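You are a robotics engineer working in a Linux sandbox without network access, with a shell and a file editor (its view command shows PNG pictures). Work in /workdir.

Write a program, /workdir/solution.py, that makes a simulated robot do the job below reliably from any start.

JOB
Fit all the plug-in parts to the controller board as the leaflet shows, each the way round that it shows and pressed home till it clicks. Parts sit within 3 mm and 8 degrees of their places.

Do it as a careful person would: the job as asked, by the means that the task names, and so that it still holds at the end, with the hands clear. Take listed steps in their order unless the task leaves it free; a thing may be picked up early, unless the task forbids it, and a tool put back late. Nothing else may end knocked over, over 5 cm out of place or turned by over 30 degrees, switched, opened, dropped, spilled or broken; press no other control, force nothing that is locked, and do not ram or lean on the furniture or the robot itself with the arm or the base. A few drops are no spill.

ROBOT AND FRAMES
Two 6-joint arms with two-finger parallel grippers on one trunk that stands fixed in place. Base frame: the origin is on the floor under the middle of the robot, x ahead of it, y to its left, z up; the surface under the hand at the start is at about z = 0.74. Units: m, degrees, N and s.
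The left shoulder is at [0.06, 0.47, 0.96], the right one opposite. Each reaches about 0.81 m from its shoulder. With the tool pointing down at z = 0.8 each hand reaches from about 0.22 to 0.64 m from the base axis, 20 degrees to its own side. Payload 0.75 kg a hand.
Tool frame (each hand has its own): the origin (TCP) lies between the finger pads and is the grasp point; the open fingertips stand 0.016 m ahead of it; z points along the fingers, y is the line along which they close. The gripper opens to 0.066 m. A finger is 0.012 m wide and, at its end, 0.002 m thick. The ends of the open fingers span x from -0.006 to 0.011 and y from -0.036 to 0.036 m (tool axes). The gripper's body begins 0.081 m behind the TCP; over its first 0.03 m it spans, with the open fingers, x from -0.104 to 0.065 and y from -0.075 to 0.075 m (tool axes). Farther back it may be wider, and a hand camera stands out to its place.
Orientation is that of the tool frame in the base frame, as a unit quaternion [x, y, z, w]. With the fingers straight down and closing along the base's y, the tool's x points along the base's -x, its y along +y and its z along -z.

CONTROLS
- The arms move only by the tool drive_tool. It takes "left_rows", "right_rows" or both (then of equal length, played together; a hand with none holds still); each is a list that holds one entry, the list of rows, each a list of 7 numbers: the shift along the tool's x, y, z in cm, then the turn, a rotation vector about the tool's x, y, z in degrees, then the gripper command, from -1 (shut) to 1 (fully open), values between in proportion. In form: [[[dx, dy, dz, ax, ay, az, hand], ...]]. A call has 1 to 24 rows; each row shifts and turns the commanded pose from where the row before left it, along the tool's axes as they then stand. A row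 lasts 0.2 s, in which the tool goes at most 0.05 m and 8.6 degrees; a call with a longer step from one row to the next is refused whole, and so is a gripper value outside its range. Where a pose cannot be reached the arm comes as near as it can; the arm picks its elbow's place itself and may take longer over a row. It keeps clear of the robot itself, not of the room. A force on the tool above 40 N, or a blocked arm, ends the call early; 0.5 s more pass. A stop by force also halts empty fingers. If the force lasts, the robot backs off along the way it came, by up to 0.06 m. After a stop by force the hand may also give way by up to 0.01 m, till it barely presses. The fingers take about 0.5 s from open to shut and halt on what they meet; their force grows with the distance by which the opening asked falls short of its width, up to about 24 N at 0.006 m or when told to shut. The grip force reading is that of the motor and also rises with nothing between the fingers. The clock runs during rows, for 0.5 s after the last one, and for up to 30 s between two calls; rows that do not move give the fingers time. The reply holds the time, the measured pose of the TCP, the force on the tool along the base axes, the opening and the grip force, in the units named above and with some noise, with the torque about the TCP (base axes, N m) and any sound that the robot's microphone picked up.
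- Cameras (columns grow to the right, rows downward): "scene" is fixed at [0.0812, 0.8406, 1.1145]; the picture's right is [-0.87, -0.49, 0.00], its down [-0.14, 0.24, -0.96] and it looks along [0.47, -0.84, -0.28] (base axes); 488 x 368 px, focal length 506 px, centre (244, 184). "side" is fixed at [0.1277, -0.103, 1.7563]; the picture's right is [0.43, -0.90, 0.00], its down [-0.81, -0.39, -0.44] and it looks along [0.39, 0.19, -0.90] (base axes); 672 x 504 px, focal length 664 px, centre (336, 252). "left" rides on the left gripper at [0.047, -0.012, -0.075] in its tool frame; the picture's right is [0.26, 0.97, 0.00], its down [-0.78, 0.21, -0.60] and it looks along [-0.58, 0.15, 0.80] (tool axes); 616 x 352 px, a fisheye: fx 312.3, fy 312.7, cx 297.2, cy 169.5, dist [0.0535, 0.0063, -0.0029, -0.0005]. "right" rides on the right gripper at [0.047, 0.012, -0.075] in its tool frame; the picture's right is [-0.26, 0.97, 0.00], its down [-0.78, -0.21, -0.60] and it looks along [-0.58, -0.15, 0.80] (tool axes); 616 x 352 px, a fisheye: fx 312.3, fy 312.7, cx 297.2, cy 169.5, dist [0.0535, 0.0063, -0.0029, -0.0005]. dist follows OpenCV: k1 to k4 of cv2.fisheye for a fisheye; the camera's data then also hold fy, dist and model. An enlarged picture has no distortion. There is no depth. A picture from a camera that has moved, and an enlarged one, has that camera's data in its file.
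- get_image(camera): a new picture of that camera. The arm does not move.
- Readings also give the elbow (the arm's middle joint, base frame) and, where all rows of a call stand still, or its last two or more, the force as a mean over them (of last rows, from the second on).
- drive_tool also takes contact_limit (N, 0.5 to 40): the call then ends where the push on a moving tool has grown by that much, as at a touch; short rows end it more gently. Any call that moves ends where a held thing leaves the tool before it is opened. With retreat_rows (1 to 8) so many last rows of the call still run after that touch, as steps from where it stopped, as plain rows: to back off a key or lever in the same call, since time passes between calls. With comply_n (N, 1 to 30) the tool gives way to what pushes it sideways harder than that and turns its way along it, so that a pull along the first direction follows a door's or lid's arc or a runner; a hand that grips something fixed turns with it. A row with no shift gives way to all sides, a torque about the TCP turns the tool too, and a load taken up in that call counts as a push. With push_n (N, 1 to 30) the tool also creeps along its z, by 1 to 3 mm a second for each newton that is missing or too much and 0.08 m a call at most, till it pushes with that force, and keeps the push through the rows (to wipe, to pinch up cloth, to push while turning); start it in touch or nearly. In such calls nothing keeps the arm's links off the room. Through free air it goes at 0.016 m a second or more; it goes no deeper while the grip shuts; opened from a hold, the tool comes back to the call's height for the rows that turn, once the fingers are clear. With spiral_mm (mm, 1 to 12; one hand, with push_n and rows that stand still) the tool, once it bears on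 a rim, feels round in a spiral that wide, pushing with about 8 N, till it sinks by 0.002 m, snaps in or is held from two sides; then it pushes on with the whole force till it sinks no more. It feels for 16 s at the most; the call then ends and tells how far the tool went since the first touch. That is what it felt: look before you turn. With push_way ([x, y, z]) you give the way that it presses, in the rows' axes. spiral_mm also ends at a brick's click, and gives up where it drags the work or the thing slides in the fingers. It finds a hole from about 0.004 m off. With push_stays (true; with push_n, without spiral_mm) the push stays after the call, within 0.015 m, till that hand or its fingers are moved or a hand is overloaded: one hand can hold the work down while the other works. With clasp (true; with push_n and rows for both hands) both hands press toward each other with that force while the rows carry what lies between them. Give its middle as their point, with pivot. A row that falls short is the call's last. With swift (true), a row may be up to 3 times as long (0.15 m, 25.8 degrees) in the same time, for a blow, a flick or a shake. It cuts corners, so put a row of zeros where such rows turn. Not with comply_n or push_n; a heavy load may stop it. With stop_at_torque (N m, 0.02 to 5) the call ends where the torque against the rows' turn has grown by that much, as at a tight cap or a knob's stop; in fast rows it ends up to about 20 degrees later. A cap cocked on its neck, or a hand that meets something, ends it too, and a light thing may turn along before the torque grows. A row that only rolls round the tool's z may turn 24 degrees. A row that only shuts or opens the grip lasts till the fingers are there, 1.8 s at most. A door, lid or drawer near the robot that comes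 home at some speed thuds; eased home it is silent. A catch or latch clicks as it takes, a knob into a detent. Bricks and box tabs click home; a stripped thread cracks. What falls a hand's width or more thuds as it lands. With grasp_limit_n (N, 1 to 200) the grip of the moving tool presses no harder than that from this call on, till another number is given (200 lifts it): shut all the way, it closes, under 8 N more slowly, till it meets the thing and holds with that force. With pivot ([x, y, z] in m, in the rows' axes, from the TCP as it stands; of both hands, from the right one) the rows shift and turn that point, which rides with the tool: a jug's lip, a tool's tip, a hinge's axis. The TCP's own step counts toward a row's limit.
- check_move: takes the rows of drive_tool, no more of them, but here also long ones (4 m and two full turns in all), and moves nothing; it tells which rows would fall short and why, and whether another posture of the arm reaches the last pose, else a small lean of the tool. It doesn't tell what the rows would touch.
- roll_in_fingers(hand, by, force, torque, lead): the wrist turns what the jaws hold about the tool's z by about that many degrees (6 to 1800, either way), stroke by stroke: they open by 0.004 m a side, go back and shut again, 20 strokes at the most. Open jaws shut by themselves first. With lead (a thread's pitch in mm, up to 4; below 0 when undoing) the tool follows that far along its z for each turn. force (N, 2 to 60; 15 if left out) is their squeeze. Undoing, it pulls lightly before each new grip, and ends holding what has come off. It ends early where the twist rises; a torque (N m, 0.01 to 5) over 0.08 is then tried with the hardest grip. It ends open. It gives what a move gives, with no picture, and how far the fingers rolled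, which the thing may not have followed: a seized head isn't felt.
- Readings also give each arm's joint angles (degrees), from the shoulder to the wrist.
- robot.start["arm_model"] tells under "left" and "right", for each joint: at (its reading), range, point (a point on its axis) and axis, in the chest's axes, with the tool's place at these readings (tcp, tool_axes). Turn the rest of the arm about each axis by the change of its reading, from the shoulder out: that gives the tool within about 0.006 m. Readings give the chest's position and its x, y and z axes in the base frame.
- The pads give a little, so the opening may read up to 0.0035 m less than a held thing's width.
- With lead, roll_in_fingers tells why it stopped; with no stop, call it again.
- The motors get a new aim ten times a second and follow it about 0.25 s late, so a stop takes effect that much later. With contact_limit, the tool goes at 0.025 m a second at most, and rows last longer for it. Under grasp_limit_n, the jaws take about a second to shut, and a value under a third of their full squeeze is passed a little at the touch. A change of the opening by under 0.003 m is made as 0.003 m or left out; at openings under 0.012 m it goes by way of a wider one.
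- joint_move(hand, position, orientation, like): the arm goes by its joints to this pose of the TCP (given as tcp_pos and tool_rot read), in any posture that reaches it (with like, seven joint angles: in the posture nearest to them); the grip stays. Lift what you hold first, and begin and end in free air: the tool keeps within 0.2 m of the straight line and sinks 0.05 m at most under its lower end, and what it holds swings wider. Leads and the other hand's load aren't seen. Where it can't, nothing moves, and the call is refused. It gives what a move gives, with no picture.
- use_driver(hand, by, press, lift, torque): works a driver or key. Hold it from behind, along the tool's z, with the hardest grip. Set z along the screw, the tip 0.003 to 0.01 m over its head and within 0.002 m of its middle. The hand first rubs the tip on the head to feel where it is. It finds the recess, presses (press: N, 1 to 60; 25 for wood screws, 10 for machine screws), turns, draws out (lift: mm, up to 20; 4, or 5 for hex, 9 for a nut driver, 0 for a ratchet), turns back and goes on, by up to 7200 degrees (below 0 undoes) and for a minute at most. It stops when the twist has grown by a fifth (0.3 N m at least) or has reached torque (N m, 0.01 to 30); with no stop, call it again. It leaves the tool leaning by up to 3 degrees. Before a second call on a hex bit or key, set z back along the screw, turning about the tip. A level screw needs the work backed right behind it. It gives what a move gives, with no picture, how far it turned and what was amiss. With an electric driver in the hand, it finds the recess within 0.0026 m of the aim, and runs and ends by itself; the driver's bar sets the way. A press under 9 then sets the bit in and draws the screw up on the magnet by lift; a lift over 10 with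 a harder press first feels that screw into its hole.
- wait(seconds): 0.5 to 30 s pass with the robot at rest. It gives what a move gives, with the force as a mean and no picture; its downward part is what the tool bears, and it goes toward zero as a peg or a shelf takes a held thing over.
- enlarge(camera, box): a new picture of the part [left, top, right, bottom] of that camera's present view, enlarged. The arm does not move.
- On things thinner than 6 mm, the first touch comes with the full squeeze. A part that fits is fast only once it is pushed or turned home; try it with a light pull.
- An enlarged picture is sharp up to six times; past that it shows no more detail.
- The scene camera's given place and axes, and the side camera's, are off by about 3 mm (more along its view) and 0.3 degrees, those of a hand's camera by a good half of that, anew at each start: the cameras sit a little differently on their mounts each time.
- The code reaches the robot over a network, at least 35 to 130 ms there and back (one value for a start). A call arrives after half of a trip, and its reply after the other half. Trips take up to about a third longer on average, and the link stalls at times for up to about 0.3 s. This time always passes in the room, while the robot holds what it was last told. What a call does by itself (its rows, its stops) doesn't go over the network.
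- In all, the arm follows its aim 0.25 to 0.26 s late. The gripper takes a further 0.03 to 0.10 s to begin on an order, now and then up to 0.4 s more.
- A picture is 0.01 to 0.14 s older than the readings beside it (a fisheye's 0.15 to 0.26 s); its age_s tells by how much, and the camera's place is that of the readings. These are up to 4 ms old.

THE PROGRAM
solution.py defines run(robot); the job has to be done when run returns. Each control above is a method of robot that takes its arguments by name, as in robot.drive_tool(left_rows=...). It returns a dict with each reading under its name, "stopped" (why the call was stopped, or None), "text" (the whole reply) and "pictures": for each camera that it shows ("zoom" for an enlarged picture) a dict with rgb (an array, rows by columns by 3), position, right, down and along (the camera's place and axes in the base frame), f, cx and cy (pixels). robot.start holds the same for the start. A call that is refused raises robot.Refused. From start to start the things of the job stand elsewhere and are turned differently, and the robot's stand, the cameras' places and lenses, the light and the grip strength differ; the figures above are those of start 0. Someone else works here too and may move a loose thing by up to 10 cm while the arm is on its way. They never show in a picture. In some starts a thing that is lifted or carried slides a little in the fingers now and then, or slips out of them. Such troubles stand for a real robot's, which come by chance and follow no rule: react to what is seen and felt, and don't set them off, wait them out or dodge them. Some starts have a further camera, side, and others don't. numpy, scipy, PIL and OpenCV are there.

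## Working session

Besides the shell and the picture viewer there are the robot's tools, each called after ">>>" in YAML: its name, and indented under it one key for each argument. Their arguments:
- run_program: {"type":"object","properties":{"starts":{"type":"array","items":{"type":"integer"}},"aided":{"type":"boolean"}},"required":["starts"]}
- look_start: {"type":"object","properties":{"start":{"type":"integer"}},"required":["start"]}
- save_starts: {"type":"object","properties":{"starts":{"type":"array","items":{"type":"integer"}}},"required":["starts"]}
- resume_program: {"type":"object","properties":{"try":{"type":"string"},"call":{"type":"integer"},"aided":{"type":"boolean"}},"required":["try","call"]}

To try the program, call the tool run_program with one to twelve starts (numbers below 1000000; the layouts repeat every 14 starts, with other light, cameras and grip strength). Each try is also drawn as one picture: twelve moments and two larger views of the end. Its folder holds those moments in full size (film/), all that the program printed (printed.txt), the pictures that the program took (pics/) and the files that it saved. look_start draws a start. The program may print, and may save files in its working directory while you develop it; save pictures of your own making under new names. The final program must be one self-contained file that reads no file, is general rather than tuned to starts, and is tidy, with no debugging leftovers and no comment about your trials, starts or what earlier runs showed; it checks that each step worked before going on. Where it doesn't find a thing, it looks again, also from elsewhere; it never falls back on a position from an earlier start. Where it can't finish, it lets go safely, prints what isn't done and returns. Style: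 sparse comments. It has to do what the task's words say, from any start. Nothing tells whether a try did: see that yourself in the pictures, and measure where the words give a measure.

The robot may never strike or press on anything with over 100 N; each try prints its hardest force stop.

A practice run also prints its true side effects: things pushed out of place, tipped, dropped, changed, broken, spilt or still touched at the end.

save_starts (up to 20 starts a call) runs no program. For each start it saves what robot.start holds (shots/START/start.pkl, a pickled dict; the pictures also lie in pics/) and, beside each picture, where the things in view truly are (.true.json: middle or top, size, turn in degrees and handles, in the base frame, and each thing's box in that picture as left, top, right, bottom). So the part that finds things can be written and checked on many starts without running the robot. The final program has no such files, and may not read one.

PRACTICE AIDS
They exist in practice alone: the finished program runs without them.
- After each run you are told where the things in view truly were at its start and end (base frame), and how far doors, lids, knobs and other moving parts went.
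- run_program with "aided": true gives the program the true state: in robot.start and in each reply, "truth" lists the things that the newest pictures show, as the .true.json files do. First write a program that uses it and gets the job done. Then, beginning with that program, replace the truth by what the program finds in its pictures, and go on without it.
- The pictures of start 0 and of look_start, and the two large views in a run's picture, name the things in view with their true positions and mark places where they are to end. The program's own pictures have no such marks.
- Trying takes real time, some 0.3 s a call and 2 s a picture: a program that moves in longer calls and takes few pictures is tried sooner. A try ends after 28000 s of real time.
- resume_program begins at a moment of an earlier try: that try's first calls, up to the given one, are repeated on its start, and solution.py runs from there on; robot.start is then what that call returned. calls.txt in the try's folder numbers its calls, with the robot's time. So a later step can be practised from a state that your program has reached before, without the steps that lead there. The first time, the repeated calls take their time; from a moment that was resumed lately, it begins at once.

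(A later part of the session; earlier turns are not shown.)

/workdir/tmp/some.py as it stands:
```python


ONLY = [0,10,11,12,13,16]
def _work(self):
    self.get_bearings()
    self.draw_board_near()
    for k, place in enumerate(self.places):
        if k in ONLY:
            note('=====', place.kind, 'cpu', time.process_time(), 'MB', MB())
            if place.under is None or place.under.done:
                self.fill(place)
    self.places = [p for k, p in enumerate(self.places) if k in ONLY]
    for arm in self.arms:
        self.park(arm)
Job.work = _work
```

```bash
cd /workdir && cat src/table.py && sed -n 1,90p src/vision.py && cat tmp/c2.py
```

```text
# ---------------------------------------------------------------- what lies on the table

def plan_view(view, middle, cells, pitch, z):
    """The picture as if seen from above: grid points, their colours and which of them are seen."""
    steps = np.arange(-cells, cells) * pitch
    pts = np.stack(np.meshgrid(middle[0] + steps, middle[1] + steps, [z], indexing='ij'), -1)[:, :, 0]
    uv = view.project(pts)
    level = int(np.clip(np.log2(view.f * pitch / np.linalg.norm(view.eye - middle)), 0, 3))
    return pts, view.sample(uv, level), view.inside(uv)


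def board_guesses(view, middle):
    """Poses of the board whose colours, seen from above, match the picture best."""
    pitch, weights = 0.003, np.array([1, 1, 0.2], np.float32)
    pts, rgb, seen = plan_view(view, middle, 120, pitch, MAT_TOP + PCB / 1000)
    mat = PAINT_TINT[PAINT_NAMES.index('mat')]
    picture = np.where(seen[..., None], tint(rgb), mat) * weights
    x, y = combinations(*[np.arange(-46, 47) * pitch] * 2)
    depth = BOARD.hits(100 * Z, np.stack([x, y, 0 * x - 100], 1))
    model = (np.where(np.isfinite(depth.min(1))[:, None], PAINT_TINT[BOARD.paint[depth.argmin(1)]], mat) * weights).reshape(93, 93, 3)
    found = []
    for yaw in range(0, 360, 4):
        turned = cv2.warpAffine(model, cv2.getRotationMatrix2D((46, 46), yaw, 1), (93, 93), borderMode=cv2.BORDER_REPLICATE)
        _, score, _, (j, i) = cv2.minMaxLoc(cv2.matchTemplate(picture, turned, cv2.TM_CCOEFF_NORMED))
        found.append((score, frame(rz(yaw * RAD), [*pts[i + 46, j + 46, :2], MAT_TOP])))
    best = max(found, key=lambda f: f[0])[1]
    return best, best @ frame(rz(np.pi))


def square(n):
    return np.ones((n, n), np.uint8)


def patches(mask):
    """The connected patches of a mask, as arrays of cells."""
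    _, labels, stats, _ = cv2.connectedComponentsWithStats(mask.astype(np.uint8))
    return [np.argwhere(labels[i:i + h, j:j + w] == k) + [i, j] for k, (j, i, w, h, _) in enumerate(stats) if k]


def peaks(signs, least):
    cells = np.argwhere((signs == cv2.dilate(signs, square(17))) & (signs > least))
    return cells[np.argsort(-signs[tuple(cells.T)])]


def strays(view, kind, things):
    """Points over the board, the first of the things, whose colour suits that kind of part better than what should be there."""
    board = things[0][1]
    pts, rgb, seen = plan_view(view, apply(board, BOARD.middle), 100, 0.0014, MAT_TOP + 0.03)
    depth, paint = np.full(seen.shape, np.inf), np.full(seen.shape, PAINT_NAMES.index('mat'))
    for shape, T in things:
        hits = np.array([shape.hits(apply(inv(T), view.eye), rays) for rays in (pts - view.eye) @ T[:3, :3]])
        paint, depth = np.where(hits.min(2) < depth, shape.paint[hits.argmin(2)], paint), np.minimum(hits.min(2), depth)
    tints = tint(rgb)
    known = np.max([cv2.dilate(np.uint8(paint == p), square(3)) * likeness(tints, p) for p in np.unique(paint)], 0)
    like = np.max([likeness(tints, p) for p in set(SHAPES[kind].paint[:None if kind in GREY_PARTS else 1])], 0)
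    near = cv2.dilate(np.uint8(np.isfinite(depth)), square(31))
    signs = cv2.GaussianBlur(np.float32(near * seen * ramp(4 * (like - known))), (0, 0), 3)
    return [(signs[i, j], pts[i, j]) for i, j in peaks(signs, 0.2)]


GREY_PARTS = {'heat sink': (1, -0.3), 'regulator': (0.8, 0.9), 'knob': (-0.1, 1)}


class Chart:
    """The table from above, mm by mm, put together from the hands' pictures."""
    HUES = np.array([PAINT_NAMES.index(p) for p in (*DRIVER_PAINTS, 'teal', 'orange', 'green', 'pink', 'metal', 'wood', 'mat')])
    BLACK, GREY, PINK, WOOD, MAT, BARE = (PAINT_NAMES.index(p) for p in ('black', 'metal', 'pink', 'wood', 'mat', 'table'))

    def __init__(self, board):
        self.board = board
        self.tints = np.zeros((*Heights.CELLS, 3), np.float16)
        self.rough, self.merit = np.zeros((*Heights.CELLS, 2), np.float16), np.zeros(Heights.CELLS, np.float16)

    @staticmethod
    def points(cells):
        return np.concatenate([cells / 1000 + Heights.ORIGIN, np.full((len(cells), 1), MAT_TOP)], 1)

    def add(self, view, point, reach, anew=False):
        """Chart a picture where it has the best view so far or, anew, wherever it has a fair one."""
        n = int(reach * 1000)
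        i, j = np.clip(Heights.cells(point), n, Heights.CELLS - n)
        pts, rgb, seen = plan_view(view, self.points(np.array([[i, j]]))[0], n, 0.001, MAT_TOP)
        way = view.eye - pts
        seen &= ~BOARD_ROOM.hides(apply(inv(self.board), view.eye), apply(inv(self.board), pts.reshape(-1, 3))).reshape(seen.shape)
        tints = tint(rgb)
        steep = np.minimum(np.abs(np.stack(np.gradient(tints[..., 2]), -1)), 0.2)
        rough = cv2.blur(steep * cv2.erode(seen.astype(np.uint8), square(5))[..., None], (5, 5))
        merit = seen * way[..., 2] ** 2 / dot(way, way) ** 1.25
        window = np.s_[i - n:i + n, j - n:j + n]
        use = seen & (units(way)[..., 2] > 0.55) if anew else merit > self.merit[window]
        for layer, values in ((self.tints, tints), (self.rough, rough), (self.merit, merit)):
            layer[window][use] = values[use]

    @staticmethod
    def shadow(seen):
        """The cells that a sighted part covers in its last picture."""
        hull, view = apply(seen.pose, SHAPES[seen.kind].hull), seen.views[-1]
        pts = view.ground(view.project(np.concatenate([hull + 0.004 * way for way in (X, Y, -X, -Y)])), MAT_TOP)
        return cv2.fillConvexPoly(np.zeros(Heights.CELLS, np.uint8), cv2.convexHull(np.stack(Heights.cells(pts)[::-1], 1)), 1) > 0

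    def ground_at(self, point):
        return min(self.ground[Heights.cells(point)], MAT_TOP)

    def hue_off(self, paint):
        return np.hypot(*np.moveaxis(self.tints[..., :2] - PAINT_TINT[paint, :2], -1, 0))

    def lay_out(self):
        """Find the mat, and the leaflet that leans behind it."""
        plain = cv2.morphologyEx(((self.hue_off(self.MAT) < 0.06) & (self.merit > 0)).astype(np.uint8), cv2.MORPH_OPEN, square(15))
        cells = [p for p in patches(plain) if len(p) > 8000]
        if not cells:
            raise Setback('the mat was not found')
        centre, size, angle = cv2.minAreaRect(np.concatenate(cells))
        quarter = round(angle / 90)
        self.mat = frame(rz((angle - 90 * quarter) * RAD), self.points(np.array([centre]))[0])
        self.half = np.roll(size, quarter) / 2000 + 0.004
        self.slab = Solid([box(0, 0, -12, *(self.half * 2000), -1, 'mat')])
        x, y = self.half[0] + np.arange(8, 100) / 1000, np.arange(-360, 360) / 1000
        strip = Heights.cells(apply(self.mat, np.stack(combinations(x, y, 0.0), 1)).reshape(len(x), -1, 3))
        light = np.float32(self.tints[strip][..., 2])
        row = np.median((light[4:] - light[:-4])[:, 210:-210], axis=1).argmax()
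        printed = np.float32(self.rough[strip][row:row + 45].max(2) > 0.025).mean(0)
        starts = y[:-429]
        start = starts[np.argmax(np.convolve(np.minimum(printed, 0.12), np.ones(430) / 430, 'valid') - 2 * (starts + 0.215) ** 2)]
        self.leaflet = x[row] + 0.006, min(start, -0.215) - 0.01, max(start, -0.215) + 0.44
        i, j = np.indices(Heights.CELLS, np.float32) / 1000
        x, y = (np.float32(k[0]) * i + np.float32(k[1]) * j + np.float32(k @ [*Heights.ORIGIN, 0, 1]) for k in inv(self.mat)[:2])
        self.beyond = np.maximum(np.abs(x) - self.half[0], np.abs(y) - self.half[1]).astype(np.float16)
        behind = x - self.leaflet[0]
        wide = np.maximum(self.leaflet[1] - y, y - self.leaflet[2])
        self.ground = np.where(self.beyond < 0, MAT_TOP, TABLE + np.clip(1.9 * behind, 0, 0.27) * (wide < 0)).astype(np.float32)
        self.open = ((behind < -0.009) | (wide > 0.2 * behind)) & (np.abs(x + 0.05) < 0.27) & (np.abs(y) < 0.53)
        self.ends = np.abs(y) - self.half[1] > np.abs(x) - self.half[0]
        self.label = (np.abs(x + self.half[0] - 0.016) < 0.014) & (np.abs(y) < 0.086)

    def sort_out(self):
        """Tell what stands out from the ground: cloths, and small things by their paints."""
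        on_mat, rim = self.beyond < -0.007, np.abs(self.beyond - 0.001) < 0.008
        light, tinted = self.tints[..., 2], self.hue_off(self.BARE)
        rough = np.where(rim, np.where(self.ends, self.rough[..., 0], self.rough[..., 1]) > 0.026,
                         np.hypot(self.rough[..., 0], self.rough[..., 1]) > 0.052)
        self.cloth = np.zeros(Heights.CELLS, np.uint8)
        for cells in patches(cv2.morphologyEx(np.uint8(self.open & (self.beyond > 0.004) & (tinted > 0.2)), cv2.MORPH_OPEN, square(5))):
            self.cloth[tuple(cells.T)] = len(cells) > 2200
        self.cloth = cv2.morphologyEx(self.cloth, cv2.MORPH_CLOSE, square(21))
        odd = np.where(on_mat, self.hue_off(self.MAT) > 0.1, tinted > 0.12) | rough | (light < 4.2)
        odd &= self.open & (self.merit > 0) & (cv2.dilate(self.cloth, square(9)) == 0)
        far = self.tints[odd][:, None, :2] - PAINT_TINT[self.HUES, :2]
        paint = self.HUES[dot(far, far).argmin(1)]
        dark = light[odd] < 4.45
        grey = np.isin(paint, (self.GREY, self.WOOD, self.MAT))
        paint[grey] = np.where(((rim > rough) | self.label)[odd] & ~dark, self.BARE, np.where(dark, self.BLACK, self.GREY))[grey]
        self.paint = np.full(Heights.CELLS, self.BARE, np.uint8)
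        self.paint[odd] = paint
        self.paint[cv2.morphologyEx(np.uint8(self.paint != self.BARE), cv2.MORPH_OPEN, square(3)) == 0] = self.BARE

    def spots(self, kind):
        """Where a part of that kind may lie, with the strength of the signs, best first."""
        weights = np.zeros(len(PAINTS), np.float32)
        if kind in GREY_PARTS:
            weights[self.HUES] = -1.2
            weights[[self.GREY, self.BLACK]] = GREY_PARTS[kind]
        else:
            far = PAINT_TINT[self.HUES[:7], :2] - PAINT_TINT[SHAPES[kind].paint[0], :2]
            weights[self.HUES[:7]] = np.exp(-dot(far, far) / 0.28 ** 2)
            weights[self.BLACK] = -0.5 if 'fuse' in kind else 0.2
        signs = cv2.GaussianBlur(weights[self.paint], (0, 0), 300 * min(SHAPES[kind].size.max(), 0.03))
        cells = peaks(signs, 0.04)
        points = self.points(cells)
        points[:, 2] = np.minimum(self.ground[tuple(cells.T)], MAT_TOP) + 0.007
        return list(zip(signs[tuple(cells.T)], points))

    def heights(self, daring=0, without=False):
        """Ground, cloths and loose things; these as big as they may be (0), as they likely are (1), or as they surely are (2)."""
        things = np.uint8((self.paint != self.BARE) > without) | (self.paint == self.PINK)
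        things = cv2.morphologyEx(cv2.morphologyEx(things, cv2.MORPH_CLOSE, square(3)), cv2.MORPH_OPEN, square(7))
        dome = np.minimum(0.0015 * cv2.distanceTransform(self.cloth, cv2.DIST_L2, 3), 0.08)
        return Heights(self.ground + dome + cv2.erode(things, square((3, 5, 9)[daring])) * np.float32((0.02, 0.0095, 0.005)[daring]))


# ---------------------------------------------------------------- solids and pictures

# colour, how far the hue may stray, how far the brightness may stray
PAINTS = {
    'black': ((46, 47, 48), 0.14, 0.45), 'white': ((195, 196, 192), 0.10, 0.45), 'grey': ((120, 120, 125), 0.12, 0.5),
    'metal': ((150, 153, 156), 0.17, 1.0), 'gold': ((115, 97, 48), 0.33, 0.8), 'red': ((165, 48, 45), 0.28, 0.55),
    'purple': ((97, 61, 139), 0.19, 0.6), 'blue': ((49, 94, 180), 0.2, 0.6), 'yellow': ((197, 168, 49), 0.2, 0.6),
    'teal': ((46, 124, 127), 0.17, 0.55), 'orange': ((200, 114, 49), 0.22, 0.55), 'green': ((63, 142, 85), 0.17, 0.55),
    'pcb': ((48, 90, 60), 0.20, 0.5), 'pink': ((172, 142, 152), 0.10, 0.5), 'slate': ((62, 62, 66), 0.14, 0.5),
    'hole': ((14, 14, 15), 0.2, 0.4), 'mat': ((85, 111, 127), 0.07, 0.42), 'table': ((180, 181, 180), 0.06, 0.38),
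    'wood': ((165, 135, 92), 0.10, 0.45),
}
PAINT_NAMES = list(PAINTS)
METAL = PAINT_NAMES.index('metal')


def tint(rgb):
    """Two hue values and a log brightness for each colour."""
    rgb = np.asarray(rgb, np.float32)
    r, g, b = rgb[..., 0], rgb[..., 1], rgb[..., 2]
    m = (r + g + b) / 3 + 22
    return np.stack([(r - g) * 0.707 / m, (r + g - 2 * b) * 0.408 / m, np.log(m)], -1)


PAINT_TINT = tint([p[0] for p in PAINTS.values()])
PAINT_SPREAD = np.array([(p[1], p[1], p[2]) for p in PAINTS.values()], np.float32)


def likeness(tints, paint):
    d = (tints - PAINT_TINT[paint]) / PAINT_SPREAD[paint]
    return np.exp(-0.5 * (d[..., 0] ** 2 + d[..., 1] ** 2 + d[..., 2] ** 2))


def exposure(rgb):
    """Gains that bring the mat, or else the board or the table, to its known colour."""
    some = rgb[::6, ::6].reshape(-1, 3)
    tints = tint(some)
    for name, share, darkest in (('mat', 0.05, 60), ('pcb', 0.08, 45), ('table', 0.15, 120)):
        like = (np.linalg.norm(tints[:, :2] - PAINT_TINT[PAINT_NAMES.index(name), :2], axis=1) < 0.08) & (some[:, 1] > darkest)
        if like.mean() > share:
            return np.float32(PAINTS[name][0] / np.median(some[like], 0))
    return np.ones(3, np.float32)


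def box(x, y, z0, sx, sy, z1, paint, bevel=0.0, weight=1.0):
    return (x - sx / 2, y - sy / 2, z0), (x + sx / 2, y + sy / 2, z1), paint, False, bevel, weight


def disc(x, y, z0, size, z1, paint, bevel=0.0, weight=1.0):
    return (x - size / 2, y - size / 2, z0), (x + size / 2, y + size / 2, z1), paint, True, bevel, weight


class Solid:
    """A rigid thing of upright boxes and cylinders, given in mm."""

    def __init__(self, solids):
        self.lo = np.array([s[0] for s in solids]) / 1000
        self.hi = np.array([s[1] for s in solids]) / 1000
        self.round = np.array([s[3] for s in solids])
        self.middle = (self.lo.min(0) + self.hi.max(0)) / 2
        self.size = self.hi.max(0) - self.lo.min(0)

    def corners(self, i):
        lo, hi = self.lo[i], self.hi[i]
        if not self.round[i]:
            return np.stack(combinations(*zip(lo, hi)), 1)
        a, z = combinations(np.arange(12) * 30 * RAD, (lo[2], hi[2]))
        return np.stack([np.cos(a), np.sin(a), 0 * a], 1) * (hi - lo) / 2 + (hi + lo) / 2 * (X + Y) + np.outer(z, Z)

    def hits(self, eye, rays):
        """For each ray and solid, where the ray enters (in ray lengths); inf for a miss."""
        rays = np.where(np.abs(rays) < 1e-9, 1e-9, rays).astype(np.float32)
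        near, far = [], []
        for k in range(3):
            a = np.outer(1 / rays[:, k], (self.lo[:, k] - eye[k]).astype(np.float32))
            b = np.outer(1 / rays[:, k], (self.hi[:, k] - eye[k]).astype(np.float32))
            near.append(np.minimum(a, b))
            far.append(np.maximum(a, b))
        if self.round.any():
            c = ((self.lo + self.hi) / 2 - eye)[self.round, :2]
            radius = (self.hi - self.lo)[self.round, 0] / 2
            aa = dot(rays[:, :2], rays[:, :2])[:, None]
            t = rays[:, :2] @ c.T / aa
            left = t * t - (dot(c, c) - radius ** 2) / aa
            near[0][:, self.round] = np.where(left > 0, t - np.sqrt(np.abs(left)), np.inf)
            far[0][:, self.round] = t + np.sqrt(np.abs(left))
        enter = np.maximum(np.maximum(near[0], near[1]), near[2])
        return np.where((enter <= np.minimum(np.minimum(far[0], far[1]), far[2])) & (enter > 0), enter, np.inf)
exec(open('/workdir/dev.py').read())
def white_balance(rgb):
    some = np.float32(rgb[::6, ::6].reshape(-1, 3))
    some = some[some[:, 1] > 60]
    red, blue = combinations(*[np.exp(np.linspace(-0.24, 0.24, 25))] * 2)
    gains = np.stack([red, red / red, blue], 1).astype(np.float32)
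    hues = tint(some * gains[:, None])[..., :2]
    out=[]
    for name in ('mat','table'):
        d = hues - PAINT_TINT[PAINT_NAMES.index(name), :2]
        out.append(np.exp(-dot(d, d) / 0.035 ** 2).mean(1))
    s=np.sqrt(out[0])+np.sqrt(out[1]); i=s.argmax()
    return gains[i], out[0][i], out[1][i]
import os,sys
for s in sorted(os.listdir('/workdir/shots'),key=int):
    st=pickle.load(open('/workdir/shots/%s/start.pkl'%s,'rb'))
    print(s, *['%s %s %.2f %.2f'%(a,*white_balance(st['pictures'][a]['rgb'])) for a in ('left','right')])
```

```bash
cd /workdir && cat src/models.py | sed -n 1,104p; cat src/hand.py | sed -n 1,75p; cat exp/devlog.py; cat exp/some.py; cat tmp/t1.py; cat tmp/t4.py
```

```text
# ---------------------------------------------------------------- the parts and the board (mm)

def pin_rows(n, length):
    solids = []
    for x in (9.5, -9.5):
        solids.append(box(x, 0, 6, 3.35, length, 9.5, 'black', 0.2, 0.7))
        solids += [box(x, (k - (n - 1) / 2) * 2.54, 0, 0.8, 0.8, 6, 'gold', 0, 0.25) for k in range(n)]
    return solids


def crosswise(solids):
    return [((a[1], a[0], a[2]), (b[1], b[0], b[2]), *rest) for a, b, *rest in solids]


def driver_solids(paint):
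    return [box(0, 0, 9.5, 23, 30, 11.1, paint, 0.25), box(0, -2.05, 11.1, 8.9, 13.9, 13.6, 'black', 0.25),
            disc(0, 11.05, 11.1, 5.3, 14.6, 'white', 0.25)] + pin_rows(11, 27.8)


DRIVER_PAINTS = ('red', 'purple', 'blue', 'yellow')
SOLIDS = {paint + ' driver': driver_solids(paint) for paint in DRIVER_PAINTS}
SOLIDS.update({
    'heat sink': [box(0, 0, 1.8, 14, 14, 4.8, 'metal', 0.15)] + [box(x, 0, 0, 2, 14, 1.8, 'metal', 0.15) for x in (6, -6)] +
                 [box(k * 3.18, 0, 4.8, 1.28, 14, 16.7, 'metal', 0.15) for k in range(-2, 3)],
    'processor': [box(0, 0, 9.5, 51, 23, 11.1, 'teal', 0.25), box(2.95, 0, 11.1, 9.85, 9.8, 12.3, 'black', 0.25),
                  box(-22.55, 0, 11.1, 7.4, 7.8, 14.5, 'metal', 0.4), box(16, 0, 11.1, 4.1, 4.1, 13.1, 'white', 0.25)] +
                 crosswise(pin_rows(19, 48.4)),
    'regulator': [box(0, 0, 9.5, 23, 25, 11.1, 'white', 0.25), box(0, -3.7, 11.1, 10.6, 11, 17.4, 'black', 1.2),
                  disc(0, 7.65, 11.1, 6.6, 18.5, 'metal', 0.5)] + pin_rows(9, 22.7),
    'relay': [box(0, 0, 7, 22, 16, 29, 'orange', 0.9)] + [box(x, 0, 0, 0.8, 9.4, 7, 'metal', 0.1, 0.6) for x in (7.5, -7.5)],
    'plug': [box(0, 0, 7, 22, 12, 21, 'green', 0.8), box(0, 0, 0, 19.6, 7.5, 7.8, 'green', 0.8)] +
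            [box((k - 1.5) * 5.08, y, 11.1, 3, 0.04, 15.1, 'black') for k in range(4) for y in (6.02, -6.02)] +
            [disc((k - 1.5) * 5.08, 0, 21, 3.4, 21.04, 'metal') for k in range(4)],
    'knob': [disc(0, 0, 0, 18, 15.8, 'black', 0.5), disc(0, 0, -0.04, 6.4, 0, 'hole', 0, 2)],
    'stand': [box(0, 0, 0, 30, 16, 9, 'pink', 0.3), box(0, 0, 9, 16, 2.1, 9.04, 'black')],
})
SOLIDS.update({paint + ' fuse': [box(0, 0, 7, 19, 5, 19.2, paint, 0.7)] +
               [box(x, 0, 0, 5.6, 0.7, 7, 'metal', 0.1, 0.6) for x in (4.6, -4.6)] for paint in ('red', 'blue')})
PCB = 21.6


def board_solids():
    def patch(x, y, sx, sy, paint, layer=1):
        return [box(x, y, PCB, sx, sy, PCB + 0.02 * layer, paint)]

    def socket(x, y, sx, sy, top, slot, paint='black', inside='black', weight=2):
        return [box(x, y, PCB, sx, sy, top, paint, 0.2), box(x, y, top, *slot, top + 0.04, inside, 0, weight)]

    solids = [box(0, 0, 0, 230, 155, 11.2, 'slate', 0.8, 0.3), box(0, 0, PCB - 1.6, 210, 135, PCB, 'pcb', 0.2)]
    for k, paint in enumerate(DRIVER_PAINTS):
        x = -80 + 40 * k
        solids += patch(x, 6, 29.2, 35.3, paint) + [disc(x, 17.26, PCB, 6.2, PCB + 0.04, 'white')]
        solids += socket(x, 53, 23.2, 11.3, 31.5, (20, 7.9), 'green', 'pcb', 1)
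        for s in (9.5, -9.5):
            solids += socket(x + s, 6, 4.16, 29.5, 30.05, (1.4, 26.7))
    solids += patch(-66, -43, 58.1, 29.1, 'teal') + patch(-98.5, -43, 6.2, 9.3, 'white')
    solids += patch(-2, -43, 29.3, 30.4, 'white') + patch(-2, -47, 11, 11, 'black', 2) + [disc(-2, -35.5, PCB, 6.5, PCB + 0.04, 'grey')]
    for s in (1, -1):
        solids += socket(-66, -43 + s * 9.5, 49.85, 4.16, 30.05, (46.9, 1.4))
        solids += socket(-2 + s * 9.5, -43, 4.16, 24.4, 30.05, (1.4, 21.7))
        solids += socket(84 + s * 7.5, -43, 9.4, 17.4, 32.5, (1.6, 9.5))
    for y, paint in ((50, 'red'), (10, 'blue')):
        solids += patch(84, y, 30.2, 16.3, paint) + socket(84, y, 21, 7.4, 31.5, (14.7, 1.4))
    return solids + [box(42, -43, PCB, 13.9, 13.9, 28.6, 'metal', 0.4), disc(42, -43, 28.6, 6, 40.6, 'metal', 0.6)]


SHAPES = {kind: Shape(solids) for kind, solids in SOLIDS.items()}
BOARD = Shape(board_solids())
BOARD_ROOM = Solid([box(0, 0, 0, 236, 161, 13, 'slate'), box(0, 0, 0, 214, 139, 24, 'pcb'), box(0, 0, 0, 200, 126, 55, 'pcb')])
MAT_TOP, TABLE = 0.752, 0.74


class Place:
    """Where a part goes: its pose on the board (mm), how deep it goes in, and the point to press it home by."""

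    def __init__(self, kind, x, y, z, depth, top, turns=(0,), under=None):
        self.kind, self.depth, self.top, self.under = kind, depth / 1000, np.array(top) / 1000, under
        self.seat, self.turns = frame(None, np.array([x, y, z]) / 1000), frame(rz(np.array(turns) * RAD))
        self.play = np.array([0.00048, 0.0011 if under else 0.00048])
        self.filled = self.clicked = self.done = False
        self.failures, self.regrips, self.pokes, self.trouble = 0, 0, 0, 'not begun'

    def nearest(self, pose, like):
        """Of the poses that look the same as this one, the nearest to the other."""
        if self.kind == 'knob':
            R = pose[:3, :3].T @ like[:3, :3]
            return pose @ frame(rz(np.arctan2(R[1, 0] - R[0, 1], R[0, 0] + R[1, 1])))
        return min(pose @ self.turns, key=lambda T: gap(T, like)[1])


def leaflet_places():
    """The places in the leaflet's order."""
    either = (0, 180)
    drivers = [Place(paint + ' driver', -80 + 40 * k, 6, 24.05, 6, (0, -0.5, 13.6)) for k, paint in enumerate(DRIVER_PAINTS)]
    return [*drivers,
            *(Place('heat sink', -80 + 40 * k, 3.95, 35.85, 1.8, (0, 0, 16.7), either, drivers[k]) for k in range(4)),
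            Place('processor', -66, -43, 24.05, 6, (1.5, 0, 12.3)),
            Place('regulator', -2, -43, 24.05, 6, (0, -2, 17.4)),
            *(Place(paint + ' fuse', 84, y, 24.5, 7, (0, 0, 19.2), either) for paint, y in (('red', 50), ('blue', 10))),
            Place('relay', 84, -43, 25.5, 7, (0, 0, 29), either),
            *(Place('plug', -80 + 40 * k, 53, 24.5, 7, (0, 0, 21), either) for k in range(4)),
            Place('knob', 42, -43, 28.4, 12.2, (0, 0, 15.8), range(0, 360, 20))]


# ---------------------------------------------------------------- the hand's shape

TIP = np.array([0.0035, 0, 0.0162])
# sections of a finger (mm): z, x from, x to, inner face, outer face
FINGER = np.array([(-78, -24, 24, 8, 27), (-52, -27, 30.5, 5, 27), (-38, -21, 29, 4.5, 24), (-25, -16, 20, 3.7, 18.5),
                   (16.2, -1.3, 8.3, 0, 1.2)]) / 1000
# boxes of the left hand (mm): rail, camera and its bracket, spare mount and its bracket, wrist
BODY = np.array([(-24, 30, -76, 76, -104, -78), (41, 65, -24, 0, -93, -71), (25, 45, -17, -7, -92, -82),
                 (-106, -58, -24, 24, -140, -96), (-60, -22, -15, 15, -138, -100), (-25, 25, -27, 27, -215, -100)]) / 1000


def section(z):
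    return [np.interp(z, FINGER[:, 0], FINGER[:, k]) for k in range(1, 5)]


def body_boxes(side):
    boxes = BODY.reshape(-1, 3, 2) * np.array([1, side, 1])[:, None]
    return boxes.min(2), boxes.max(2)


def finger_points(width):
    pts = []
    for t in (0, 2, 4, 7, 10, 14, 19, 25, 32, 40, 47, 54, 61, 68, 80):
        z = TIP[2] - t / 1000
        x0, x1, y0, y1 = section(z)
        pts += [(x, y, z) for x in np.linspace(x0, x1, 4) for y in (y0, y1)] + [(x, (y0 + y1) / 2, z) for x in (x0, x1) if t > 9]
    pts = np.array(pts) + Y * width / 2
    return np.concatenate([pts, pts * [1, -1, 1]])


@cache
def body_points_of(side):
    pts = []
    for lo, hi in zip(*body_boxes(side)):
        grid = np.stack(combinations(*(np.linspace(a, b, int((b - a) / 0.013) + 2) for a, b in zip(lo, hi))), 1)
        rim = np.isclose(grid, lo) | np.isclose(grid, hi)
        pts.append(grid[(rim.sum(1) > 1) | np.isclose(grid[:, 2], hi[2])])
    return np.concatenate(pts)


def hand_points(width, side):
    return np.concatenate([finger_points(width), body_points_of(side)])


def room_at_fingers(pts, width, travel=0.0):
    """Distance of the nearest of the points (tool axes) from the fingers, which may open by so much more."""
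    x, y, z = pts[..., 0], np.abs(pts[..., 1]) - width / 2, pts[..., 2]
    x0, x1, y0, y1 = section(z)
    return np.max([x0 - x, x - x1, y0 - y, y - y1 - travel / 2, z - TIP[2], FINGER[0, 0] - z], 0).min(-1)


def room_at_body(pts, side):
    return np.min([np.maximum(lo - pts, pts - hi).max(-1) for lo, hi in zip(*body_boxes(side))], 0).min(-1)


def hand_shape(width, side):
    """The hand as boxes, to tell what it hides."""
    solids = [(lo * 1000, hi * 1000, 'black', False) for lo, hi in zip(*body_boxes(side))]
    for z0, z1 in pairwise(TIP[2] + 0.0005 - np.array([68, 54, 42, 33, 26, 20, 15, 11, 7, 3.5, 0]) / 1000):
        x0, x1, _, y1 = np.array(section(z0)) * 1000
        y0 = section(z1)[2] * 1000 - 0.2
        solids += [box((x0 + x1) / 2, s * (width * 500 + (y0 + y1) / 2), z0 * 1000, x1 - x0 + 1, y1 - y0, z1 * 1000, 'black') for s in (1, -1)]
    return Solid(solids)


def finger_mask(view, tool, width):
    """Zero where the fingers stand in the picture."""
    mask = np.ones(view.rgb.shape[:2], np.uint8)
    for side in (1, -1):
        rings = [[(x, side * (width / 2 + y), z) for x in (x0, x1) for y in (y0, y1)] for z, x0, x1, y0, y1 in FINGER[1:]]
        for a, b in pairwise(view.project(apply(tool, rings))):
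            cv2.fillConvexPoly(mask, cv2.convexHull(np.clip(np.concatenate([a, b]), -3e4, 3e4).astype(np.int32)), 0)
    return cv2.erode(mask, np.ones((21, 21), np.uint8))


import pickle, time, traceback, os
np.set_printoptions(precision=2, suppress=True, linewidth=200)
LOG, OUT, NOW = [], open('out.txt', 'w', buffering=1), [0.0]
NAME = {id(BOARD): 'board', **{id(s): k for k, s in SHAPES.items()}}
f1 = lambda a: ' '.join('%.1f' % x for x in a)
def out(*a): OUT.write('%6.1f ' % NOW[0] + ' '.join('%.2f' % x if isinstance(x, (float, np.floating)) else str(x) for x in a) + '\n')
def rel(S, T): D = inv(S) @ T; return f1(np.concatenate([D[:3, 3] * 1e3, rotvec(D) / RAD]))
def dump(d):
    with open('log.pk', 'ab') as f: pickle.dump(d, f)
def trace(tag, view, items=(), *notes, **more):
    NOW.append(0); out('#%d' % (len(NOW) - 2), tag, view.arm.name, *notes)
    rgb = np.clip(view.raw + 0.5, 0, 255).astype(np.uint8)
    dump(dict(kind='pic', balanced=1, tag=tag, jpg=cv2.imencode('.jpg', rgb, [1, 95])[1], f=view.f, c=view.centre, pose=view.pose.copy(), tool=view.arm.pose,
              width=view.arm.width, arm=view.arm.name, items=[(NAME.get(id(s)), T) for s, T in items], t=NOW[0], notes=notes, **more))
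_read = Arm.read
def _r(s, reply):
    _read(s, reply); NOW[0] = reply['time']
    if reply.get('stopped') or reply.get('heard'): out('!!', s.name, reply.get('heard'), (reply.get('stopped') or '')[:150])
    extra = ' | '.join(l for l in reply['text'].split('\n') if l and 'joints allow' not in l and not l.startswith(('time', 'left_', 'right_', 'chest', 'heard', 'truth')))
    if extra and not reply.get('stopped') and extra[:25] not in TEXTS[-1:]: TEXTS.append(extra[:25]); out('TEXT', s.name, extra[:300])
TEXTS = []
Arm.read = _r
_vinit = View.__init__
def _v(s, rgb, *a): _vinit(s, rgb, *a); s.raw = rgb
View.__init__ = _v
note = out
def _radial(s, v):
    o = unit((s.goal - s.arm.chain.shoulder) * (X + Y)); return np.array([o, np.cross(Z, o), Z]) @ np.array(v) * 1e3
Press.radial = _radial
_trace = trace
def trace(tag, views, *a, **k):
    for v in views if isinstance(views, list) else [views]: _trace(tag, v, *a, **k)
import resource, ctypes
ctypes.CDLL('libc.so.6').mallopt(-3, 1 << 20); ctypes.CDLL('libc.so.6').mallopt(-1, 1 << 21)
MB = lambda: resource.getrusage(resource.RUSAGE_SELF).ru_maxrss // 1024
_run = run
def run(robot):
    try: _run(robot)
    except Exception: out(traceback.format_exc()); print(traceback.format_exc()[-600:])
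    out('END cpu', time.process_time(), 'MB', MB())
Job.PATIENCE = 6
WALL, T0, LIMIT = {}, time.time(), 150 * 60
class Overtime(BaseException): pass
_call = Arm.call
def _c(s, control, **k):
    if time.time() - T0 > LIMIT: raise Overtime()
    t, t0 = time.time(), NOW[0]
    r = _call(s, control, **k)
    w = WALL.setdefault(control, [0, 0.0]); w[0] += 1; w[1] += time.time() - t
    return r
Arm.call = _c
_survey = Workplace.survey
def _s(s, *a):
    p = getattr(s, 'place', None)
    if p is not None:
        p.surveys = getattr(p, 'surveys', 0) + 1
        if p.surveys > 1: raise Missing('dev: not found')
    out('SURVEY'); _survey(s, *a)
Workplace.survey = _s
_fill = Job.fill
def _f(s, place):
    t, w = NOW[0], time.time()
    place.rounds = getattr(place, 'rounds', 0) + 1
    if place.rounds > 1 and not place.filled: return
    _fill(s, place)
    out('RESULT', s.places.index(place), place.kind, 'done' if place.done else 'FAILED ' + place.trouble, 'clicked', place.clicked, 'fail', place.failures, 'regrip', place.regrips, 'pokes', place.pokes, 'sim', int(NOW[0] - t), 'wall', int(time.time() - w))
Job.fill = _f
_run2 = run
def run(robot):
    try: _run2(robot)
    except Overtime: out('OVERTIME')
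    out('WALL', int(time.time() - T0), {k: (n, int(t)) for k, (n, t) in WALL.items()})


ONLY = %s
def _work(self):
    self.get_bearings()
    self.draw_board_near()
    for k, place in enumerate(self.places):
        if k in ONLY:
            note('=====', place.kind, 'cpu', time.process_time(), 'MB', MB())
            if place.under is None or place.under.done:
                self.fill(place)
    self.places = [p for k, p in enumerate(self.places) if k in ONLY]
    for arm in self.arms:
        self.park(arm)
Job.work = _work
exec(open('/workdir/tmp/ch.py').read().split("if __name__")[0])
from contextlib import suppress
note=print
exec(open('/workdir/src/work.py').read()); exec(open('/workdir/src/job.py').read())
class R: pass
for a in sys.argv[1:]:
    r=sorted(glob.glob('/workdir/runs/*_start'+a))[-1]
    rob=R(); rob.start=pickle.load(open('/workdir/shots/%d/start.pkl'%(int(a)%14),'rb'))
    j=Job(rob); j.chart=chart_of(r); j.cal=Calibration(j.arms,j.chart.board); j.take_stock()
    print(a,int(a)%14,f1(j.cal.board[:3,3]*1e3),'mat',f1(j.chart.mat[:2,3]*1e3),f1(j.chart.half*1e3),f1(np.array(j.chart.leaflet)*1e3))
    def stop(*a): print("   clear",a[0].mean(0)); raise KeyError
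    def ga(arm,T): raise KeyError
    j.clear_away=stop; j.go_alone=ga; j.leave_off=j.check_board=lambda:0
    t=time.process_time()
    with suppress(KeyError): j.draw_board_near()
    with suppress(KeyError): j.pull_board(np.array([-.036,-.009,0]))
    print('   cpu %.1f'%(time.process_time()-t))
exec(open('/workdir/tmp/rp.py').read())
from contextlib import suppress
note=print
exec(open('/workdir/src/work.py').read()); exec(open('/workdir/src/job.py').read())
class R: pass
rob=R(); rob.start=pickle.load(open('/workdir/shots/0/start.pkl','rb'))
j=Job(rob)
class C: pass
j.cal=C()
POSES={0:(.559,.03,-90),4:(.576,.007,-176),5:(.522,.015,18),6:(.503,.009,148),8:(.537,.021,133),9:(.576,.049,-178),11:(.577,.017,3),12:(.55,-.009,173)}
def costs(x,y,yaw,idx=range(18)):
    j.cal.board=frame(rz(yaw*RAD),[x,y,.753]); out=[]
    for i in idx:
        for k,p in enumerate(j.places): p.filled=k<i
        h=j.with_board(Heights(.752)); r=Route(j.arms,j.places[i],j.cal.board,h)
        c=[(r.direct[a]+r.grasps.cost).min() for a in j.arms]
        out.append(('%4.1f'%min(c) if min(c)<np.inf else ' ---')+'LR'[int(np.argmin(c))])
    return ' '.join(out)
if __name__=='__main__':
    print('                      '+' '.join('%5d'%i for i in range(18)))
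    for L,sh in eval(sys.argv[1]):
        x,y,yaw=POSES[L]; print('%2d %-18s'%(L,str(sh).replace(' ','')),costs(x+sh[0]/1e3,y+sh[1]/1e3,yaw+sh[2]),flush=True)
```

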